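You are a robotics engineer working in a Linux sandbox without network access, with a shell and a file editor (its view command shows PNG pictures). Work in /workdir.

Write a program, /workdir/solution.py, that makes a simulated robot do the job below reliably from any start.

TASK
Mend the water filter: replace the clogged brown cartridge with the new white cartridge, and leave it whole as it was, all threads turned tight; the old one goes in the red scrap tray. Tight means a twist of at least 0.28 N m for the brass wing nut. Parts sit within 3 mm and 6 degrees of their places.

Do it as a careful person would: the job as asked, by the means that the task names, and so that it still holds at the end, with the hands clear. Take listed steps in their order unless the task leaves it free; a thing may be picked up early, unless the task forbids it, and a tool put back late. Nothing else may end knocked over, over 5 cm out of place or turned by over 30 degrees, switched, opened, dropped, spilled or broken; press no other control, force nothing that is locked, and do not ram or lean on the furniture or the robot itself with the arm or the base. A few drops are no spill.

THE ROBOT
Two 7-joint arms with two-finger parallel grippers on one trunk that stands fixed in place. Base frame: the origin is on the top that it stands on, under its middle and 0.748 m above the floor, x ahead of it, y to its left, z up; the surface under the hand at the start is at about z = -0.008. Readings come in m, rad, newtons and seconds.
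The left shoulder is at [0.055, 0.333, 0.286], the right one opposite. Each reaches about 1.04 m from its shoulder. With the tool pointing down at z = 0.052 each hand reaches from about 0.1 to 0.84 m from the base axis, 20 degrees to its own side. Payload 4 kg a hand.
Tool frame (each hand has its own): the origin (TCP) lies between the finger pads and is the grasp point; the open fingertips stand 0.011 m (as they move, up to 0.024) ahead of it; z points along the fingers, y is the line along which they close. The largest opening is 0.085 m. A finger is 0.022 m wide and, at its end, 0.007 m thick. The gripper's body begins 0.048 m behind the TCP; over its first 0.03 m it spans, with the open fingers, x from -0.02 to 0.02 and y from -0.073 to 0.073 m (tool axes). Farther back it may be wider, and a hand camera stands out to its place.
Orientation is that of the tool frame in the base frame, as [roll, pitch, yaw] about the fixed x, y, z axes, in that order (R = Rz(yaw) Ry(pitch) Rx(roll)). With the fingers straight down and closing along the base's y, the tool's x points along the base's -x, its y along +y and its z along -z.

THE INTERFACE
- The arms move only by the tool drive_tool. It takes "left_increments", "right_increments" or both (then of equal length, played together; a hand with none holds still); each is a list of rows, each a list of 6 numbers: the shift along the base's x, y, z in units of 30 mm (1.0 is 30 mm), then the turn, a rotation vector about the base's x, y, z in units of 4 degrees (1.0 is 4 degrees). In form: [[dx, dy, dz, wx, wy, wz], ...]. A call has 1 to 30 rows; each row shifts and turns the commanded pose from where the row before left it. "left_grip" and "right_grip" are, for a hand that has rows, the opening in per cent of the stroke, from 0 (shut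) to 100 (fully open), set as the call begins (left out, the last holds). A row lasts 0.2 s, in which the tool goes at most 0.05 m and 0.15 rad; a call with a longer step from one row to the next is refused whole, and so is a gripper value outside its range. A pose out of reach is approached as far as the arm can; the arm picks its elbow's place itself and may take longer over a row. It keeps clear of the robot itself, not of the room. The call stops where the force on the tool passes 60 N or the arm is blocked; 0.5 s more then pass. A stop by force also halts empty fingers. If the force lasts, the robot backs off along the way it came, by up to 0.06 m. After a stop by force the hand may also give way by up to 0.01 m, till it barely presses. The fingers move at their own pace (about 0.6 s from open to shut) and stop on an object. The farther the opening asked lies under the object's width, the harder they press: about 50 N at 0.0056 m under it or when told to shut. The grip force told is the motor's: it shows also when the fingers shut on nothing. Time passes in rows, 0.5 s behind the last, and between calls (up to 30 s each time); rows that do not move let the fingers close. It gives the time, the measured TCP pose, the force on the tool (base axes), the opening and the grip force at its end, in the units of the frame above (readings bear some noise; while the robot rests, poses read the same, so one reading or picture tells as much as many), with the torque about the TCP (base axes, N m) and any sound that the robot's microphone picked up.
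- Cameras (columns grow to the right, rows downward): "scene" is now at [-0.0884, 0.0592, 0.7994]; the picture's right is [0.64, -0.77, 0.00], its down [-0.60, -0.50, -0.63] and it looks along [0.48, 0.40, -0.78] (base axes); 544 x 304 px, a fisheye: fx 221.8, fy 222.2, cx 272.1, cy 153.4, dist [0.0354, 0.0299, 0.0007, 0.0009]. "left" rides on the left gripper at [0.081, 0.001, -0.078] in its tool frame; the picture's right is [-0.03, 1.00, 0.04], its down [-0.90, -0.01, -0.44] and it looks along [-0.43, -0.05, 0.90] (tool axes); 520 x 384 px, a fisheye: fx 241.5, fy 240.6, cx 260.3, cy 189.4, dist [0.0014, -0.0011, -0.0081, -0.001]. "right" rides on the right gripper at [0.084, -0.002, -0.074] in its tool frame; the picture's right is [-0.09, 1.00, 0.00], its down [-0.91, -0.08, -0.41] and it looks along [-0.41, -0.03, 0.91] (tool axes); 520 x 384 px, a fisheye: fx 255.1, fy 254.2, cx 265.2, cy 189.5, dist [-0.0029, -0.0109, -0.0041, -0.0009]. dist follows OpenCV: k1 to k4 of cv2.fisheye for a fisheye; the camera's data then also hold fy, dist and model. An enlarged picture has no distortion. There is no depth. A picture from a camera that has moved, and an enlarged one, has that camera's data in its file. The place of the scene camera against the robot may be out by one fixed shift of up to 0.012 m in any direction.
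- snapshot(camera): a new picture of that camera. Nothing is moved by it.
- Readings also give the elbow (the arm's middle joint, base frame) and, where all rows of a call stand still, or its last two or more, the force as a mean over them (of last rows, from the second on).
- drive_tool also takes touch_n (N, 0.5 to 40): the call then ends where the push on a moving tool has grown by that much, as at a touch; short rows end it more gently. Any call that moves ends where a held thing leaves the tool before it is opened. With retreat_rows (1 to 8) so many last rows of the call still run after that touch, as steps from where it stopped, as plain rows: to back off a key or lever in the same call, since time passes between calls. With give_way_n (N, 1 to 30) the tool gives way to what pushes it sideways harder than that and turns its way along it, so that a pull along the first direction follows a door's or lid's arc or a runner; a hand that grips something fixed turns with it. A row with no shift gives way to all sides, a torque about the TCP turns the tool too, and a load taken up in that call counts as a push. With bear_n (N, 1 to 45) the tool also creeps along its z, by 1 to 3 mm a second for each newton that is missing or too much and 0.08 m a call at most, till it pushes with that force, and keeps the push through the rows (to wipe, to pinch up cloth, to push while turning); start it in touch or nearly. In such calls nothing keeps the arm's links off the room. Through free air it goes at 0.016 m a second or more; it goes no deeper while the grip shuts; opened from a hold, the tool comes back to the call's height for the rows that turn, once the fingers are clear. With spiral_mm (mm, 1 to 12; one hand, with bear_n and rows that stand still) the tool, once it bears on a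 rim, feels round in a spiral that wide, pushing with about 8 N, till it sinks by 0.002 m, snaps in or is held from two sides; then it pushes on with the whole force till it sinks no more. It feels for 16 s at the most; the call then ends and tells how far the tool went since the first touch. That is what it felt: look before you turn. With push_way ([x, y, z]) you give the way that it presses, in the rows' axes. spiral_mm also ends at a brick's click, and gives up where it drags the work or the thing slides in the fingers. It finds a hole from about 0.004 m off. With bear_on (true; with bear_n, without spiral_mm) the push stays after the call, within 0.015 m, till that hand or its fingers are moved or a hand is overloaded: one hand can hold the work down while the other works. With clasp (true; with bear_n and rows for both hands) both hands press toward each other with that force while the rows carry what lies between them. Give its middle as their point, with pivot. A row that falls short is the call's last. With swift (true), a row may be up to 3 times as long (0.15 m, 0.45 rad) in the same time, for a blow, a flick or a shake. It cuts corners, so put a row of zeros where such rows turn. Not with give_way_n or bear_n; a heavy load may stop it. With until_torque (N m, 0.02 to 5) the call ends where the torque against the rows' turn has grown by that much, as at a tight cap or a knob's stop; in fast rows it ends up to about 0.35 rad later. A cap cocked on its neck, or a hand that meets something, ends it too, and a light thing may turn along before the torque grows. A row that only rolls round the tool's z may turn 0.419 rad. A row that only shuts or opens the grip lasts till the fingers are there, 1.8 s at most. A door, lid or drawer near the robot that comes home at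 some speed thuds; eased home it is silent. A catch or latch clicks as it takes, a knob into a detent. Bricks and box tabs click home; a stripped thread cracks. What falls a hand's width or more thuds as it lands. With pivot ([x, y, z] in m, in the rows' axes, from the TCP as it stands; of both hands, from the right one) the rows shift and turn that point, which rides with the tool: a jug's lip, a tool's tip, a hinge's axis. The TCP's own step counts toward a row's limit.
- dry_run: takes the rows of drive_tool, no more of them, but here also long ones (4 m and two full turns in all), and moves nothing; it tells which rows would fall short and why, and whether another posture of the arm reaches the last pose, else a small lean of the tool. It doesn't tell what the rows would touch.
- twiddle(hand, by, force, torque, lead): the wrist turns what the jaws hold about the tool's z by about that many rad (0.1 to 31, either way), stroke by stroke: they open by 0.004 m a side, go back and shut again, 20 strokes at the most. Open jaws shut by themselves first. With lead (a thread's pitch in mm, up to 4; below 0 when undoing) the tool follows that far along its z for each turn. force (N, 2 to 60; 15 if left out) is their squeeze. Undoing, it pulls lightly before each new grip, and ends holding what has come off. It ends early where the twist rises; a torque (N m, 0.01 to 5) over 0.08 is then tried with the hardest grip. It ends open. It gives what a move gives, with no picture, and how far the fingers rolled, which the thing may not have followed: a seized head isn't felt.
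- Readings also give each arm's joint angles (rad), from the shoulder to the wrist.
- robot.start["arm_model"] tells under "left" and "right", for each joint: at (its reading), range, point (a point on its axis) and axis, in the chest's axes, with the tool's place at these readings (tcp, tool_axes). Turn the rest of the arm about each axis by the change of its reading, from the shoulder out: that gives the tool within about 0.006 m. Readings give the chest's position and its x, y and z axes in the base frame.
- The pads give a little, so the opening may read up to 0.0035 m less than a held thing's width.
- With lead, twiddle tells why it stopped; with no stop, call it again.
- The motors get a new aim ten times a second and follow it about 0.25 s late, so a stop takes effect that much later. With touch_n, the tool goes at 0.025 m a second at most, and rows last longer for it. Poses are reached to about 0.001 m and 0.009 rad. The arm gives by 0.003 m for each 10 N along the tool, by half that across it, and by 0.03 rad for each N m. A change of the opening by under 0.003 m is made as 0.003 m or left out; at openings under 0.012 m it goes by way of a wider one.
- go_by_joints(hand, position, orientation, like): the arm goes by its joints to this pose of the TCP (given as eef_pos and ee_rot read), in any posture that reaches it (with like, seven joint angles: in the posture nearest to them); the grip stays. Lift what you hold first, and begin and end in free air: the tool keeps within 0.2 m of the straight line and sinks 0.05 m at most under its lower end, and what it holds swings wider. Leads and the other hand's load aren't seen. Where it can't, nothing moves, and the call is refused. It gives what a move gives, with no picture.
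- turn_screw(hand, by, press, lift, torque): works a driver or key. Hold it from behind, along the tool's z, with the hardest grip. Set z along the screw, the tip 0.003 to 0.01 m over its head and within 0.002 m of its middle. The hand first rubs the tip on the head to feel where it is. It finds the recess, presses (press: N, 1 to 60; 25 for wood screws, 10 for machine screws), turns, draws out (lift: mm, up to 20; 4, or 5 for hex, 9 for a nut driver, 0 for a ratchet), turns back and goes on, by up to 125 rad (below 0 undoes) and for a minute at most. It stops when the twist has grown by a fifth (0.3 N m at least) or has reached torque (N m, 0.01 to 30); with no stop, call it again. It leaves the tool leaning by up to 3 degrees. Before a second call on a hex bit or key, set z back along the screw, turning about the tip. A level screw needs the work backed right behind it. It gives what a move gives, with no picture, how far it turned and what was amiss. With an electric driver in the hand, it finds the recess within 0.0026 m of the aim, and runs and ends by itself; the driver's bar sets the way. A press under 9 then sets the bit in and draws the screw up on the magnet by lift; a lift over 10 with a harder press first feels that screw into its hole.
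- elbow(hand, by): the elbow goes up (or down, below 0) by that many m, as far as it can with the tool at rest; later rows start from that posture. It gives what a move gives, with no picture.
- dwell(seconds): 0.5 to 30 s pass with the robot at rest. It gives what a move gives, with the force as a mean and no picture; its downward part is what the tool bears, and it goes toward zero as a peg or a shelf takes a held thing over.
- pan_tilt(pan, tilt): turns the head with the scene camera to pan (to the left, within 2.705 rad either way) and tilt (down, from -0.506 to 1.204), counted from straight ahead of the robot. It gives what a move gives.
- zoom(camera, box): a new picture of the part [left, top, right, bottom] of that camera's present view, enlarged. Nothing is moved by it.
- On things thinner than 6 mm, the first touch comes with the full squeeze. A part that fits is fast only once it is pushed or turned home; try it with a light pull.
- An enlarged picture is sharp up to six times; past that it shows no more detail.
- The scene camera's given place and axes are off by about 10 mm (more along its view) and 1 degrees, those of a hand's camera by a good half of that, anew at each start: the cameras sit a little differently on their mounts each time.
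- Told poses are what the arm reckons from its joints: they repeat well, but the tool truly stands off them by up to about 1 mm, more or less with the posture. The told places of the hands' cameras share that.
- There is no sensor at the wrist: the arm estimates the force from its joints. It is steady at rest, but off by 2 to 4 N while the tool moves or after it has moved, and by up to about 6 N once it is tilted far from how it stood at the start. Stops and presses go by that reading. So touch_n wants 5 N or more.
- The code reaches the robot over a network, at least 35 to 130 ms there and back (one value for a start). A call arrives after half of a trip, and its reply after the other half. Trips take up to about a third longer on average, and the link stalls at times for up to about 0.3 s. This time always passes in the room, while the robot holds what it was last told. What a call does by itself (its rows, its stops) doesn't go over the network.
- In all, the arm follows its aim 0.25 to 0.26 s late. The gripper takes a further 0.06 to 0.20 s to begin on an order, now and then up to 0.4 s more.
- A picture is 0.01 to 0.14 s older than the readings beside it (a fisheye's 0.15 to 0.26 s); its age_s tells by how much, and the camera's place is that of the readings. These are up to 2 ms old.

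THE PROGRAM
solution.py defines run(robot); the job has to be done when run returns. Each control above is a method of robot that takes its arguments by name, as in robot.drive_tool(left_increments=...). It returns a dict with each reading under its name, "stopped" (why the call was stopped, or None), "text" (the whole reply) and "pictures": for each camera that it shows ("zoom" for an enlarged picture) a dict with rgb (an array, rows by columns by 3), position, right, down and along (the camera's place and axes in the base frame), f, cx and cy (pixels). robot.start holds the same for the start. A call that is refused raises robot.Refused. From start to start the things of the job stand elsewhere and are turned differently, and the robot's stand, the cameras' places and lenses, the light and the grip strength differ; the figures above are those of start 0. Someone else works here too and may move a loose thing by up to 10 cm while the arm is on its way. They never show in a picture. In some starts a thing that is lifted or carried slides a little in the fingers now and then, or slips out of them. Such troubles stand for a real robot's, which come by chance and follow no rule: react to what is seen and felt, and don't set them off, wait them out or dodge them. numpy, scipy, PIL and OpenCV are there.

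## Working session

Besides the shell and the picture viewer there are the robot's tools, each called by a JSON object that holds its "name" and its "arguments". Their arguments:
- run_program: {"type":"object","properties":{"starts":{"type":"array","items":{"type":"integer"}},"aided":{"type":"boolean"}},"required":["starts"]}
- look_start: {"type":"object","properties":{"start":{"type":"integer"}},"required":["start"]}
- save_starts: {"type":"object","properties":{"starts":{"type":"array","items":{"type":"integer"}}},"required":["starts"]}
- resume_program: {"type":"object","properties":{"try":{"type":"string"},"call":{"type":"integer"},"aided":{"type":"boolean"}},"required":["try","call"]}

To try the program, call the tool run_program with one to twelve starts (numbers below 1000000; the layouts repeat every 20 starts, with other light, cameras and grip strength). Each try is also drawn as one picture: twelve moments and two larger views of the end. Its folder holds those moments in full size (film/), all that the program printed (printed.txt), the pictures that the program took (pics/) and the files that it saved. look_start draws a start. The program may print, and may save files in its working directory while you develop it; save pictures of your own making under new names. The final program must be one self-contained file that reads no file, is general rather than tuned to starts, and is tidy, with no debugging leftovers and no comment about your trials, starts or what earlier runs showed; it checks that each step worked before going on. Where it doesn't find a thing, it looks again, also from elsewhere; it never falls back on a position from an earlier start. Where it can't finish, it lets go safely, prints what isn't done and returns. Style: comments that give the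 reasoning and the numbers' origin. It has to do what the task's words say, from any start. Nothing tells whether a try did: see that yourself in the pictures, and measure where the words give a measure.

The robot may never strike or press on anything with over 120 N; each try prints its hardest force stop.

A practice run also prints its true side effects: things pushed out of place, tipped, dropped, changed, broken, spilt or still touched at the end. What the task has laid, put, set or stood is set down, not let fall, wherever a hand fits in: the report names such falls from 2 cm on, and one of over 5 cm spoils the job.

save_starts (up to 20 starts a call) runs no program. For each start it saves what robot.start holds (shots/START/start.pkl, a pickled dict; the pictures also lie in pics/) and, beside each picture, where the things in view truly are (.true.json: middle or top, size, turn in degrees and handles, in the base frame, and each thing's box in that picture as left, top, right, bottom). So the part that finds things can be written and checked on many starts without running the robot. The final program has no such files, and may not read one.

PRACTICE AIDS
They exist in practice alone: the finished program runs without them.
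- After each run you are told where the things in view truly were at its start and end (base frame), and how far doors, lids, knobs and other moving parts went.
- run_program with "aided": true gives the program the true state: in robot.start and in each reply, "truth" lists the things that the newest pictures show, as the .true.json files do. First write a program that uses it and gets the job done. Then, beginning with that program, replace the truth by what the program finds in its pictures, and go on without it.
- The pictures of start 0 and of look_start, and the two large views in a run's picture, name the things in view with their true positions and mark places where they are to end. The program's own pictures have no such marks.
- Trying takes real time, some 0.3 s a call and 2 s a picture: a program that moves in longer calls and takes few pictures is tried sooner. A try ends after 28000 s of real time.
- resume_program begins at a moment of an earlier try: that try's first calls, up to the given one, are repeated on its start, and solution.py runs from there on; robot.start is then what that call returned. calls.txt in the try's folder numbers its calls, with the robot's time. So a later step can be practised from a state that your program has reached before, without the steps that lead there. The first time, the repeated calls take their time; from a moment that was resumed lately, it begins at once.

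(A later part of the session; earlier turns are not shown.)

```bash
cd /workdir && dev/build.sh final && awk 'length>120' solution.py; python -m pyflakes solution.py 2>&1 | head; cat src/p0_head.py src/p1_vision.py
```

```text
1735 solution.py
python3.13: No module named pyflakes
"""Replace the cartridge of the water filter.

The filter is a stack on a threaded rod: cartridge, sealing cap, dome, wing nut. The program

1. finds the filter, the tray and the new cartridge with the head's camera and measures them with a hand's;
2. unscrews the nut and stands it, the dome and the cap on free places of the table;
3. stands the old cartridge in the tray;
4. slides the new cartridge, the cap and the dome over the rod, and screws the nut down till its twist reads tight.

Parts are found by fitting the edges of their known shapes to enlarged pictures, since light and colours vary.
Each part is looked at just before it is taken, again in the hand, and once more after it is let go. One that
has been moved or has slipped out is searched for, stood up if it lies, and taken again.

Lengths are in m and angles in rad, in the base frame, unless something else is said.
"""
import copy
import math
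from collections import namedtuple
from contextlib import suppress
from itertools import chain, islice, product

import cv2
import numpy as np
from scipy.spatial import ConvexHull
from scipy.spatial.transform import Rotation

UP = np.array([0.0, 0.0, 1.0])


class Mishap(Exception):
    """A step did not give the result that it should."""


class Shortfall(Mishap):
    """An arm could not follow its rows."""


class Impasse(Exception):
    """Trying again would not help."""


def turn(vector):
    """The rotation matrix of a rotation vector."""
    return cv2.Rodrigues(np.asarray(vector, float))[0]


def turn_between(start, end):
    """The rotation vector, in base axes, that takes one orientation to another."""
    return Rotation.from_matrix(end @ start.T).as_rotvec()


def at(place, height):
    """The point at this height over a place."""
    return np.array([place[0], place[1], height])


def apart(a, b):
    """Distance seen from above."""
    return np.linalg.norm(np.asarray(a)[..., :2] - np.asarray(b)[..., :2], axis=-1)


def bearing(vector):
    return math.atan2(vector[1], vector[0])


def heading(angle):
    return np.array([math.cos(angle), math.sin(angle), 0.0])


def wrap(angle, period=2 * math.pi):
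    return (angle + period / 2) % period - period / 2


class Pose(namedtuple("Pose", "p R scale", defaults=(np.eye(3), 1.0))):
    """Place, orientation and size factor of a thing or a tool."""

    @property
    def yaw(self):
        return bearing(self.R[:, 0])

    @property
    def tilt(self):
        """The angle between its own z and the vertical."""
        return math.acos(np.clip(self.R[2, 2], -1, 1))

    def to_base(self, points):
        return self.p + self.scale * np.asarray(points) @ self.R.T

    def to_own(self, points):
        return (np.asarray(points) - self.p) @ self.R / self.scale

    def carry(self, rider):
        """The base pose of something whose pose is given in this one's frame."""
        return Pose(self.to_base(rider.p), self.R @ rider.R, rider.scale)

    def relate(self, other):
        """Another pose in this one's frame."""
        return Pose(self.to_own(other.p), self.R.T @ other.R, other.scale)

    def shifted(self, shift):
        return self._replace(p=self.p + shift)

    def nudged(self, step):
        """Shifted, turned and resized (3 + 3 + 1 numbers)."""
        return Pose(self.p + step[:3], turn(step[3:6]) @ self.R, self.scale + step[6])


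def fingertip(width):
    """How far the fingertips stand ahead of the TCP: they swing on 57.5 mm links,
    which gives the stated 11 mm when open and 24 mm when shut."""
    return math.sqrt(0.0575 ** 2 - (width / 2 - 0.0057) ** 2) - 0.033


# ---------------------------------------------------------------- shapes

def points_on(lines, eye):
    """Points along straight edges, about 1 mm apart as the eye sees them, and their directions."""
    points, ways = [], []
    for a, b in np.reshape(lines, (-1, 2, 3)):
        seen_length = np.linalg.norm(np.cross(b - a, eye - a)) / np.linalg.norm(eye - a)
        count = min(int(seen_length / 0.001), 20)
        points += [a + (k + 0.5) / count * (b - a) for k in range(count)]
        ways += [(b - a) / np.linalg.norm(b - a)] * count
    return np.reshape(points, (-1, 3)), np.reshape(ways, (-1, 3))


class Shape:
    """The edges of a turned part, with z along its axis and the origin in its foot.

    drums: (radius, foot, top) of the solid cylinders, which have outlines and hide things;
    rings: (radius, height) of the round edges; bore: the radius of the hole through it;
    wing: corners (x, z) of a wing plate. The numbers are given in mm and kept in m.
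    """
    WING_HALF = 0.0018

    def __init__(self, drums, rings, bore=0, wing=()):
        self.bore = bore / 1000
        self.drums = np.reshape(drums, (-1, 3)) / 1000
        self.rings = np.reshape(rings, (-1, 2)) / 1000
        self.wing = np.reshape(wing, (-1, 2)) / 1000

    def edges(self, eye):
        """Points on all edges and outlines for an eye at this place, and their directions."""
        points, ways = [], []
        for radius, height in self.rings:
            a = np.linspace(0, 2 * math.pi, int(np.clip(radius * 4000, 24, 64)), endpoint=False)
            points.append(np.c_[radius * np.cos(a), radius * np.sin(a), np.full_like(a, height)])
            ways.append(np.c_[-np.sin(a), np.cos(a), np.zeros_like(a)])
        lines = []
        for radius, foot, top in self.drums:
            if math.hypot(*eye[:2]) > 1.2 * radius:
                graze = math.acos(radius / math.hypot(*eye[:2]))
                for side in (graze, -graze):
                    spot = radius * heading(bearing(eye) + side)
                    lines.append((at(spot, foot), at(spot, top)))
        for side in (1, -1):
            near, far = ([np.array([side * x, y, z]) for x, z in self.wing]
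                         for y in (self.WING_HALF, -self.WING_HALF))
            lines += [*zip(near, near[1:]), *zip(far, far[1:]), *zip(near[1:-1], far[1:-1])]
        straight = points_on(lines, eye)
        return np.vstack([*points, straight[0]]), np.vstack([*ways, straight[1]])

    def extent(self, pose, way):
        """How far the part reaches from its origin in a direction of the base frame."""
        x, y, z = pose.scale * way @ pose.R
        rims = [(0, 0), *self.rings, *self.drums[:, :2], *self.drums[:, ::2]]
        return max([radius * math.hypot(x, y) + height * z for radius, height in rims]
                   + [out * abs(x) + self.WING_HALF * abs(y) + height * z for out, height in self.wing])

    def contains(self, points, skin=0.0002):
        """Which points lie deeper in the part than its skin; those on its own edges don't."""
        x, y, z = np.moveaxis(points, -1, 0)
        radial = np.hypot(x, y)
        inside = np.zeros(x.shape, bool)
        if len(self.wing):
            inside = np.abs(y) < self.WING_HALF - skin
            for a, b in zip(self.wing, np.roll(self.wing, -1, axis=0)):
                dx, dz = (b - a) / np.linalg.norm(b - a)
                inside &= dx * (z - a[1]) - dz * (np.abs(x) - a[0]) > skin
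        for radius, foot, top in self.drums:
            inside |= (radial < radius - skin) & (z > foot + skin) & (z < top - skin)
        return inside & (radial > self.bore + skin)

    def own_edges(self, eye):
        """The edges that the part doesn't hide itself, found by walking from each to the eye."""
        points, ways = self.edges(eye)
        rays = (eye - points) / np.linalg.norm(eye - points, axis=1, keepdims=True)
        seen = ~self.contains(points + np.geomspace(0.0005, 0.1, 30)[:, None, None] * rays).any(axis=0)
        return points[seen], ways[seen]

    def visible_edges(self, pose, view):
        points, ways = self.own_edges(pose.to_own(view.eye))
        seen = view.shows(pose.to_base(points))
        return points[seen], ways[seen]


class Pads:
    """The outline of the two finger pads as their own hand's camera sees it, in the tool frame."""

    def __init__(self, width):
        self.width = width

    def own_edges(self, eye):
        # A pad is 21.7 x 6.55 x 37.2 mm. Its tip has corners of radius 4.7 mm, so the
        # line of sight grazes it 1.7 mm behind the tip and 1 mm inside its edge.
        tip, half, lines = fingertip(self.width), 0.01085, []
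        inner = self.width / 2 - 0.00017
        outer = inner + 0.00655
        for side in (1, -1):
            lines.append(np.array([[(-half, inner, -0.034), (-half, inner, -0.007)],
                                   [(-0.006, inner, 0), (0.006, inner, 0)],
                                   [(0.0098, inner + 0.0005, -0.0017), (0.0098, outer - 0.001, -0.0017)],
                                   [(half, outer, -0.005), (half, outer, -0.012)],
                                   [(-half, inner + 0.0003, -0.0372), (-half, inner + 0.0014, -0.0372)]])
                         * [1, side, 1] + tip * UP)
        return points_on(lines, eye)

    @staticmethod
    def visible_edges(pose, view):
        return Pads(view.width).own_edges(pose.to_own(view.eye))


# ---------------------------------------------------------------- pictures

FAINT = 3.0  # grey levels a pixel: an edge this weak is hardly told from grain and counts half


def edge_directions(rgb):
    """For each pixel, cosine and sine of twice the angle across the edge there; both are 0 where there is none."""
    gy, gx = np.gradient(cv2.GaussianBlur(rgb, (0, 0), 1.0), axis=(0, 1))
    xx, xy, yy = (gx * gx).sum(axis=2), (gx * gy).sum(axis=2), (gy * gy).sum(axis=2)
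    return cv2.GaussianBlur(np.dstack([xx - yy, 2 * xy]) / (xx + yy + (2 * FAINT) ** 2)[..., None], (0, 0), 1.0)


def sample(image, pixels):
    """The image's values at an array of (column, row) places, two-dimensional itself."""
    return cv2.remap(image, pixels.astype(np.float32), None, cv2.INTER_LINEAR)


def camera_of(picture):
    return Pose(np.array(picture["position"]), np.column_stack([picture[k] for k in ("right", "down", "along")]))


def enlarge(robot, name, lens, own, radius):
    """A view of the ball of this radius round a point given in the camera's own axes.

    `lens` is a full picture of that camera. Its fisheye is taken as ideal, which is
    near enough to choose the box; boxes under 88 px would pass the sixfold limit."""
    rows, columns = lens["rgb"].shape[:2]
    half = int(np.clip(lens["f"] * math.atan(radius / np.linalg.norm(own)), 44, rows // 2 - 8))
    middle = [lens["cx"], lens["cy"]] + lens["f"] * math.atan2(math.hypot(*own[:2]), own[2]) * heading(bearing(own))[:2]
    column, row = (int(v) for v in np.clip(middle, half, [columns - half, rows - half]))
    reply = robot.zoom(camera=name, box=[column - half, row - half, column + half, row + half])
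    return View(reply["pictures"]["zoom"])


def behind_hand(points, eye, width):
    """Which points a hand's fingers or palm hide from its own camera; all in the tool frame."""
    tip, pad, hidden = fingertip(width), width / 2, False
    # The line of sight is tested where it crosses planes through the hand's thickness.
    for x in (-0.019, -0.011, -0.005, 0.0, 0.005, 0.011, 0.019):
        share = (eye[0] - x) / np.maximum(eye[0] - points[..., :1], 1e-6)
        _, y, z = np.moveaxis(eye + share * (points - eye), -1, 0)
        y = np.abs(y)
        hand = (z < -0.046) | (z < tip - 0.04) & (y > pad)
        if abs(x) < 0.012:
            hand |= (z < tip + 0.001) & (y > pad - 0.001) & (y < pad + 0.009 + 0.6 * (tip - z))
        hidden |= hand & (share[..., 0] < 1)
    return hidden


class View:
    """An enlarged (so undistorted) picture with its camera, and the hand that it rides on."""

    def __init__(self, picture):
        self.rgb = np.asarray(picture["rgb"], np.float32)
        self.edges = edge_directions(self.rgb)
        self.focal = picture["f"]
        self.centre = np.array([picture["cx"], picture["cy"]])
        self.camera = camera_of(picture)
        self.tool = self.width = None

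    @property
    def eye(self):
        return self.camera.p

    def project(self, points):
        own = self.camera.to_own(points)
        return self.centre + self.focal * own[..., :2] / np.maximum(own[..., 2:], 0.001)

    def normals(self, points, ways):
        """Unit vectors in the picture across edges that run through the points."""
        along = self.project(points + 0.0001 * ways) - self.project(points)
        return along[..., ::-1] * [1, -1] / (np.linalg.norm(along, axis=-1, keepdims=True) + 1e-12)

    def pixel_size(self, point):
        return self.camera.to_own(point)[2] / self.focal

    def reduced(self, point, pixel_size):
        """The same view with pixels that are this large at a point, or as they are if they are larger."""
        small, factor = copy.copy(self), min(self.pixel_size(point) / pixel_size, 1.0)
        small.rgb = cv2.resize(self.rgb, None, fx=factor, fy=factor, interpolation=cv2.INTER_AREA)
        small.edges = edge_directions(small.rgb)
        small.focal, small.centre = factor * self.focal, factor * (self.centre + 0.5) - 0.5
        return small

    def shows(self, points):
        """Which points lie in the picture and not behind the camera's own hand."""
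        pixels = self.project(points)
        shown = ((pixels > 4) & (pixels < np.array(self.rgb.shape[1::-1]) - 5)).all(axis=-1)
        if self.tool is None:
            return shown
        return shown & ~behind_hand(self.tool.to_own(points), self.tool.to_own(self.eye), self.width)


# ---------------------------------------------------------------- fitting shapes to pictures

# Model points (own frame), the edge pixels found for them, the normals there, how well each counts.
Match = namedtuple("Match", "view points pixels normals weights")


def match_edges(view, pose, points, ways, reach):
    """For each model point, the likeliest edge within about `reach` pixels across its line."""
    places = pose.to_base(points)
    pixels, normals = view.project(places), view.normals(places, ways @ pose.R.T)
    offsets = np.arange(-math.ceil(2 * reach) - 3, math.ceil(2 * reach) + 4)
    strip = pixels[:, None] + offsets[:, None] * normals[:, None]
    along = (normals[:, ::-1] * [1, -1])[:, None]
    # Averaging along the edge calms the grain and blurs edges that run another way.
    colours = np.array([sample(view.rgb, strip + k * along) for k in (-3, -1.5, 0, 1.5, 3)])
    across = np.linalg.norm(np.gradient(colours.mean(axis=0), axis=1), axis=2)
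    askew = np.linalg.norm(colours[3:].mean(axis=0) - colours[:2].mean(axis=0), axis=2) / 4.5
    before, here, after = across[:, :-2], across[:, 1:-1], across[:, 2:]
    strength = np.maximum(here - 1.5 * askew[:, 1:-1], 0) * ((here >= before) & (here > after))
    nearness = np.exp(-0.5 * (offsets[1:-1] / reach) ** 2)
    best = np.arange(len(points)), np.argmax(np.sqrt(strength) * nearness, axis=1)
    peak = 0.5 * (after[best] - before[best]) / np.maximum(2 * here[best] - before[best] - after[best], 1e-6)
    found = pixels + (offsets[1:-1][best[1]] + np.clip(peak, -1, 1))[:, None] * normals
    return Match(view, points, found, normals, strength[best] ** 2 / (strength[best] ** 2 + FAINT ** 2))


def misses(match, pose):
    """How many pixels each model point lies off its edge."""
    gap = match.view.project(pose.to_base(match.points)) - match.pixels
    return (gap * match.normals).sum(axis=1)


def solve(errors, weights, freedom, step, reach):
    """Robust least squares. `freedom` tells how far each number may be off zero; 0 holds it there."""
    free = np.flatnonzero(freedom)
    step = step.copy()
    for _ in range(3):
        now = errors(step)
        slope = np.column_stack([(errors(step + 1e-3 * freedom[k] * np.eye(len(step))[k]) - now) / 1e-3
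                                 for k in free])
        weighted = slope.T * weights / (1 + (now / reach) ** 2) / reach ** 2
        step[free] -= freedom[free] * np.linalg.solve(weighted @ slope + np.eye(len(free)),
                                                      weighted @ now + step[free] / freedom[free])
    return step


def slack(across=0.005, height=0.0, tilt=0.0, yaw=0.0, size=0.0):
    """How far a guessed pose may be off, in the order of Pose.nudged."""
    return np.array([across, across, height, tilt, tilt, yaw, size])


def fit(shape, guess, views, freedom, reaches=(6, 4, 2.5, 1.5, 1.5)):
    """The pose near the guess that lays the shape's edges on the pictures' edges,
    and the share of its visible edges that then lie on one. Edges are sought within ever fewer pixels."""
    step = np.zeros(7)
    for reach in reaches:
        pose = guess.nudged(step)
        edges = [(view, *shape.visible_edges(pose, view)) for view in views]
        matches = [match_edges(view, pose, points, ways, reach) for view, points, ways in edges
                   if len(points) > 15]
        if not matches:
            return guess, 0.0
        weights = np.concatenate([m.weights for m in matches])

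        def errors(change):
            return np.concatenate([misses(m, guess.nudged(change)) for m in matches])

        step = solve(errors, weights, freedom, step, reach / 2)
    # An edge counts as found within 1.2 px, or in a close view within 0.3 mm.
    near = np.concatenate([np.full(len(m.points), max(1.2, 0.0003 / m.view.pixel_size(guess.p))) for m in matches])
    return guess.nudged(step), float(np.mean(weights * (np.abs(errors(step)) < near)))


def likeness(shape, pose, view, shifts):
    """A score for each of a grid of small shifts of the pose. A model point counts +1 on an edge
    of its own direction and -1 on one across it, so that wood grain and clutter average out."""
    points, ways = (array[::2] for array in shape.own_edges(pose.to_own(view.eye)))
    points = pose.to_base(points)
    x, y, z = np.moveaxis(shifts @ view.camera.R, -1, 0).astype(np.float32)
    score = np.zeros(x.shape)
    for (px, py, pz), (nx, ny) in zip(view.camera.to_own(points).tolist(), view.normals(points, ways @ pose.R.T)):
        zoom = float(view.focal) / np.maximum(z + pz, 0.001)
        columns, rows = (x + px) * zoom + float(view.centre[0]), (y + py) * zoom + float(view.centre[1])
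        score += cv2.remap(view.edges, columns, rows, cv2.INTER_LINEAR) @ np.float32([nx * nx - ny * ny, 2 * nx * ny])
    return score / len(points)


def candidates(shape, guess, view, span, count=5):
    """The best places for the shape within `span` of the guess, at the guess's height."""
    cell = max(2 * view.pixel_size(guess.p), span / 100)
    steps = np.arange(-span, span + cell, cell)
    shifts = np.dstack([*np.meshgrid(steps, steps), np.zeros((len(steps),) * 2)])
    score = np.zeros(shifts.shape[:2])
    # Outlines change with the line of sight, so they are worked out anew for each tile.
    tiles = np.array_split(np.arange(len(steps)), math.ceil(2 * span / (0.3 * np.linalg.norm(view.eye - guess.p))))
    for tile in (np.ix_(rows, columns) for rows in tiles for columns in tiles):
        middle = shifts[tile].mean(axis=(0, 1))
        score[tile] = likeness(shape, guess.shifted(middle), view, shifts[tile] - middle)
    peaks = np.argwhere(score >= cv2.dilate(score, np.ones((7, 7))))
    return [guess.shifted(shifts[k]) for k in sorted(map(tuple, peaks), key=lambda k: -score[k])[:count]]
```

```bash
cd /workdir && cat src/p2_survey.py src/p3_arm.py
```

```text
# ---------------------------------------------------------------- the parts

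# Sizes in mm, measured on the parts; all of them are multiplied by the size factor found on the spot.
CARTRIDGE = Shape([(27, 0, 2.5), (26, 2.5, 89.5), (27, 89.5, 92)], [(27, 92), (12.4, 92), (27, 0), (12.4, 0)], 12.4)
CAP = Shape([(11.8, 1.2, 8), (22, 8, 12), (12, 12, 24)],
            [(11.8, 1.5), (4.6, 1.2), (11.8, 8), (22, 8), (22, 12), (12, 24), (4.6, 24)])
DOME = Shape([(40.3, 0, 117), (17, 117, 135)], [(17, 135), (4.6, 135), (17, 117), (40.6, 117), (40.3, 0)])
HUB = Shape([(8.5, 0, 11)], [(8.5, 11), (4.3, 11)])
NUT = Shape([(8.5, 0, 11)], [(8.5, 11), (4.3, 11), (8.5, 0), (4.3, 0)],
            wing=[(8.5, 0), (18.6, 12), (18.7, 21), (14, 21.5), (7.4, 11.5)])
KNOB_TOP = Shape([(17, -18, 0)], [(17, 0)])
KNOB_WITH_HUB = Shape([(17, -18, 0), (8.5, 0, 11.5)], [(17, 0), (8.5, 11.5), (4.3, 11.5)])


# ---------------------------------------------------------------- the table seen from above

AHEAD = np.array([0.28, 0.0, 0.0])  # a place on the table that both arms reach


class Plan:
    """A picture laid flat on a level plane, in cells of 4 mm."""
    CELL = 0.004

    def __init__(self, view, middle, span):
        steps = np.arange(-span, span, self.CELL)
        self.places = middle + np.dstack([*np.meshgrid(steps, steps), np.zeros((len(steps),) * 2)])
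        self.shown = view.shows(self.places)
        self.rgb = cv2.medianBlur(sample(view.rgb, view.project(self.places)), 3)
        # Ratios of the channels, as logarithms, don't change with the brightness.
        self.tint = -np.diff(np.log(self.rgb + 8), axis=2)

    def blue(self):
        return self.shown & (self.tint.sum(axis=2) < -0.3)

    def red(self):
        """The tray is over 1.8 times as red as green, and wood under 1.6; brass and brown lack blue too."""
        return self.shown & (self.tint[..., 0] > 0.6) & (self.tint[..., 1] < 0.8 * self.tint[..., 0])

    def bare(self):
        """Cells with the table's tint, which is that of most cells just ahead of the robot."""
        wood = np.median(self.tint[self.shown & (apart(self.places, AHEAD) < 0.25)], axis=0)
        off = self.tint - wood
        # Where red is overexposed, a lack of it tells nothing.
        off[..., 0] = np.where(self.rgb[..., 0] > 248, np.maximum(off[..., 0], 0), off[..., 0])
        bare = self.shown & (np.linalg.norm(off, axis=2) < 0.4 * np.linalg.norm(wood))
        return cv2.medianBlur(bare.astype(np.uint8), 7) > 0


def filter_sightings(view):
    """Where the filter may stand, the likeliest first: a blue knob 17 cm up, over a blue base,
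    with bare table round it. The leaflet's pictures of it fail the last test."""
    def share(mask, blur):
        return cv2.GaussianBlur(mask.astype(np.float32), (0, 0), blur / Plan.CELL)

    low, high = (Plan(view, at(AHEAD, height), 0.6) for height in (0.0, 0.165))
    score = share(high.blue(), 0.012) * share(low.blue(), 0.03) * share(low.bare(), 0.06)
    peaks = np.argwhere((score >= cv2.dilate(score, np.ones((25, 25)))) & (score > 1e-4))
    return [low.places[k] for k in sorted(map(tuple, peaks), key=lambda k: -score[k])[:3]]


def tray_outline(view, middle, span):
    """The corners of the tray's rim, which stands 30 mm high and measures 12 to 18 cm a side, or None."""
    plan = Plan(view, middle + 0.025 * UP, span)
    red = cv2.morphologyEx(plan.red().astype(np.uint8), cv2.MORPH_CLOSE, np.ones((5, 5)))
    blobs = cv2.findContours(red, cv2.RETR_EXTERNAL, cv2.CHAIN_APPROX_SIMPLE)[0]
    for blob in sorted(map(cv2.convexHull, blobs), key=cv2.contourArea, reverse=True):
        box = cv2.minAreaRect(blob)
        if 0.095 < min(box[1]) * Plan.CELL and max(box[1]) * Plan.CELL < 0.23:
            return plan.places[0, 0] + np.c_[cv2.boxPoints(box) * Plan.CELL, np.zeros(4)]
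    return None


# ---------------------------------------------------------------- an arm

UPPER_ARM, FOREARM, HAND = 0.4208, 0.3143, 0.3095  # between the joints of the robot's arm model
REACH = 0.727  # from the shoulder to the wrist, with the elbow still bent by 0.3 rad
LEEWAY = 0.12  # a hand at the end of its reach has to come in by this much to get over the leaflet
STROKE = 0.085
ROW_SHIFT, ROW_TURN = 0.03, math.radians(4)  # the units of drive_tool
LEANS = -0.65, 1.25  # with the fingertips at the table, the camera or the wrist then passes it by 1 cm

# Balls round the open fingers, the palm, the wrist and the camera: x, y, z, radius in the tool frame.
HAND_BALLS = np.array(
    [(0, side * y, z, radius) for side in (1, -1)
     for y, z, radius in ((0.045, 0.005, 0.013), (0.052, -0.025, 0.02), (0.05, -0.065, 0.026))]
    + [(0, 0, -back, 0.044) for back in (0.115, 0.17, 0.22, 0.27, 0.31)] + [(0.082, 0, -0.09, 0.032)])


def pointing(yaw, lean=0.0):
    """Fingers down and the camera's side toward `yaw`; a lean swings the fingertips that way."""
    return turn(yaw * UP) @ np.diag([1.0, -1.0, -1.0]) @ turn([0, lean, 0])


def wrist_of(tool):
    return tool.to_base([0, 0, -HAND])


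def lean_of(vertical):
    """The lean at which this direction of the tool's frame points up."""
    return math.atan2(vertical[0], -vertical[2])


def squared(held):
    """A part's pose in the tool's frame once the pads have pushed it to their middle and square to them."""
    axis = held.R[:, 2]
    held = Pose(np.zeros(3), turn(np.cross(axis, axis * [1, 0, 1]))).carry(held)
    return held._replace(p=held.p * [1, 0, 1])


class Arm:
    """One arm with its gripper and camera. `aim` follows the pose that the robot was last told."""

    def __init__(self, robot, side):
        self.robot, self.side, self.reading = robot, side, robot.start
        model = robot.start["arm_model"][side]
        self.shoulder = robot.start["chest position"] + at(model["point"][0], model["point"][1][2])
        self.sense = np.sign(model["axis"][0][2])  # the arms' rolling joints count opposite ways
        self.aim = self.tool
        self.lens = robot.start["pictures"][side]
        self.tool_from_told_camera = camera_of(self.lens).relate(self.tool)
        self.mount = self.tool.relate(camera_of(self.lens))
        self.calibrated = self.resting = False

    def read(self, name):
        return np.array(self.reading[f"{self.side}_{name}"])

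    @property
    def tool(self):
        return Pose(self.read("eef_pos"), Rotation.from_euler("xyz", self.read("ee_rot")).as_matrix())

    @property
    def width(self):
        return float(self.read("gripper_width"))

    def posture(self, pose):
        """Joint angles that reach the pose with the elbow straight up, or None.

        The bounds keep the elbow and the wrist about 0.15 rad from the ends of their ranges,
        also where a low wrist passes the shoulder on its way up."""
        wrist = wrist_of(pose) - self.shoulder
        reach, out = np.linalg.norm(wrist), math.hypot(*wrist[:2])
        if reach > REACH or math.hypot(out, max(wrist[2], 0)) < 0.27 or out < 0.15:
            return None
        elbow = math.acos((reach ** 2 - UPPER_ARM ** 2 - FOREARM ** 2) / (2 * UPPER_ARM * FOREARM))
        lift = math.atan2(out, wrist[2]) - math.atan2(FOREARM * math.sin(elbow), UPPER_ARM + FOREARM * math.cos(elbow))
        rest = (turn(bearing(wrist) * UP) @ turn([0, lift + elbow, 0])).T @ pose.R * [-1, -1, 1]
        roll = wrap(bearing(rest[:, 2]), math.pi)
        rest = turn(-roll * UP) @ rest
        bend, spin = math.atan2(rest[0, 2], rest[2, 2]), math.atan2(rest[1, 0], rest[1, 1])
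        if abs(bend) > 1.9 or abs(spin) > 2.8:
            return None
        return [self.sense * bearing(wrist), lift, 0.0, elbow, -self.sense * roll, bend, -self.sense * spin]

    def all_round(self, point, lean):
        """Poses with the TCP at a point, turned about the vertical through the wrist's whole range."""
        return [Pose(point, pointing(bearing(point - self.shoulder) + twist, lean))
                for twist in np.linspace(-2.4, 2.4, 25)]

    def balls(self, pose):
        """The room that the hand and the forearm take up at a pose: middles and radii."""
        swivel, lift = self.posture(pose)[:2]
        elbow = self.shoulder + UPPER_ARM * (math.sin(lift) * heading(self.sense * swivel) + math.cos(lift) * UP)
        forearm = np.linspace(elbow, wrist_of(pose), 3, endpoint=False)
        return np.vstack([pose.to_base(HAND_BALLS[:, :3]), forearm]), np.r_[HAND_BALLS[:, 3], [0.05] * 3]

    def raised(self, pose, height, leeway=0.0):
        """The pose lifted toward this height as far as the arm reaches,
        if it may give way by `leeway` toward the shoulder or away from it."""
        outward = heading(bearing(wrist_of(pose) - self.shoulder))
        asides = sorted(np.arange(-leeway, leeway + 0.005, 0.01), key=abs)
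        lifted = (pose.shifted(lift * UP + aside * outward)
                  for lift in np.arange(height - pose.p[2], 0, -0.004) for aside in asides)
        return next((high for high in lifted if self.posture(high)), pose)

    def flips(self, pose, height):
        """Whether the forearm would have to roll over between a pose and that pose raised."""
        return abs(self.posture(self.raised(pose, height))[4] - self.posture(pose)[4]) > math.pi / 2

    def rise(self, height):
        """Straight up as far as that goes, and the rest of the way aslant."""
        high = self.raised(self.aim, height)
        if high.p[2] > self.aim.p[2] + 0.002:
            with suppress(Shortfall):
                self.move(high)
        high = self.raised(self.aim, height, LEEWAY)
        if high.p[2] > self.aim.p[2] + 0.01:
            self.go_by_joints(high)

    def twist(self, pose):
        """How far a pose turns the hand about the vertical from the middle of its range."""
        return wrap(pose.yaw - bearing(pose.p - self.shoulder))

    def placed(self, joints):
        """The tool's pose at these joint angles."""
        place, axes = self.shoulder, np.eye(3)
        rolls = self.sense * np.array(joints[0::2]) * [1, -1, -1, -1]
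        for roll, bend, length in zip(rolls, joints[1::2], (UPPER_ARM, FOREARM, HAND)):
            axes = axes @ turn(roll * UP) @ turn([0, bend, 0])
            place = place + length * axes[:, 2]
        return Pose(place, axes @ turn(rolls[3] * UP) * [-1, -1, 1])

    def way_to(self, pose):
        """The poses that the tool passes when all joints go evenly to their posture for this one."""
        return [self.placed(joints) for joints in np.linspace(self.read("joint angles"), self.posture(pose), 31)]

    def swing(self, pose, splits=2):
        """A long move, by the joints: that also undoes the drift of the elbow in straight moves.
        Tells whether the robot had a way there.

        A move that would sag by over 1 cm, or is refused, is halved at a pose that is high enough."""
        way = self.way_to(pose)
        level = min(way[0].p[2], pose.p[2])
        halfway = self.raised(way[len(way) // 2], level)
        if not (splits and self.posture(halfway)):
            return self.go_by_joints(pose)
        if min(passed.p[2] for passed in way) > level - 0.01 and self.go_by_joints(pose):
            return True
        return self.swing(halfway, splits - 1) and self.swing(pose, splits - 1)

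    def go_by_joints(self, pose):
        try:
            self.reading = self.robot.go_by_joints(
                hand=self.side, position=pose.p.tolist(), like=[float(angle) for angle in self.posture(pose)],
                orientation=Rotation.from_matrix(pose.R).as_euler("xyz").tolist())
        except self.robot.Refused:
            return False
        self.aim, self.resting = pose, False
        if self.reading["stopped"]:
            self.aim = self.tool
            raise Mishap(self.reading["stopped"])
        return True

    def drive(self, shift=(0, 0, 0), rotation=(0, 0, 0), rows=1, **options):
        """A straight move in so many equal rows. Tells whether a touch or twist, as asked for, ended it."""
        shift, rotation = np.divide(shift, rows), np.divide(rotation, rows)
        row = np.r_[shift / ROW_SHIFT, rotation / ROW_TURN].tolist()
        self.resting = False
        for count in [30] * (rows // 30) + [rows % 30] * (rows % 30 > 0):
            self.reading = self.robot.drive_tool(**{f"{self.side}_increments": [row] * count}, **options)
            stopped = self.reading["stopped"]
            if not stopped:
                self.aim = Pose(self.aim.p + count * shift, turn(count * rotation) @ self.aim.R)
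                if "out of reach" in self.reading["text"] and np.linalg.norm(self.aim.p - self.tool.p) > 0.005:
                    self.aim = self.tool
                    raise Shortfall(f"the {self.side} arm fell short")
            elif "force on the tool changed" in self.reading["text"]:
                self.aim = self.aim.shifted(shift * ((self.tool.p - self.aim.p) @ shift) / (shift @ shift))
                return True
            else:
                self.aim = self.tool
                if "torque grew" in self.reading["text"]:
                    return True
                raise Mishap(stopped)
        return False

    def move(self, pose, pace=0.02, **options):
        """Straight to a pose, `pace` m a row at the most."""
        shift, rotation = pose.p - self.aim.p, turn_between(self.aim.R, pose.R)
        rows = math.ceil(max(np.linalg.norm(shift) / pace, np.linalg.norm(rotation) / 0.13, 1))
        return self.drive(shift, rotation, rows, **options)

    def spin(self, angle, rise=0.0, pace=0.4, **options):
        """Roll the upright tool about the vertical, `pace` rad a row at the most."""
        return self.drive(rise * UP, angle * UP, math.ceil(max(abs(angle) / pace, 1)), **options)

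    def lower(self, height, force=10, pace=0.005):
        """Feel down to a height. Tells whether something stood in the way.

        The force is only an estimate, so a touch counts when it comes twice at one height."""
        touched = math.inf
        while self.aim.p[2] > height + 0.0002:
            if not self.move(self.aim._replace(p=at(self.aim.p, height)), pace, touch_n=force):
                break
            if self.tool.p[2] > touched - 0.0007:
                return True
            touched = self.tool.p[2]
        return False

    def feel_round(self):
        """Bear down lightly and spiral by 4 mm for a hole. The robot ends that with a stop however it goes."""
        with suppress(Mishap):
            self.drive(rows=5, bear_n=12, spiral_mm=4, push_way=[0, 0, -1])
        self.aim = self.tool

    def grip(self, width):
        self.drive(**{f"{self.side}_grip": 100 * min(width / STROKE, 1.0)})

    def look(self, point, radius):
        """A view round a point. Pictures are up to 0.26 s old, so the arm first comes to rest."""
        if not self.resting:
            self.drive()
            self.resting = True
        view = enlarge(self.robot, self.side, self.lens, self.tool.carry(self.mount).to_own(point), radius)
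        view.tool, view.width = view.camera.carry(self.tool_from_told_camera), self.width
        view.camera = view.tool.carry(self.mount)
        return view

    def look_at_hand(self, point, radius, tool):
        """The same for what rides with the hand, as if the tool stood at the given pose."""
        view = self.look(point, radius)
        view.tool, view.camera = tool, tool.carry(self.mount)
        return view

    def calibrate(self):
        """Find how the camera truly sits from where it sees the finger pads, at two openings.

        Its told place may be 10 mm off; this leaves about 0.3 mm across and 0.6 mm along the tool."""
        views = []
        for width, radius in ((0.05, 0.05), (STROKE, 0.07)):
            self.grip(width)
            views.append(self.look_at_hand(self.tool.p, radius, Pose(np.zeros(3), pointing(0))))
        first = views[0]
        pads = Pads(first.width)
        guesses = [candidates(pads, first.tool.shifted(lift * UP), first, 0.03, 1)[0]
                   for lift in np.linspace(-0.018, 0.018, 7)]
        seen, _ = max((fit(pads, guess, [first], slack(0.01, 0.01)) for guess in guesses), key=lambda f: f[1])
        seen, share = fit(pads, seen, views, slack(0.01, 0.01, 0.008, 0.012), (6, 4, 2.5, 1.5, 1, 0.7, 0.7))
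        self.calibrated = share > 0.7
        if self.calibrated:
            self.mount = seen.relate(first.camera)
```

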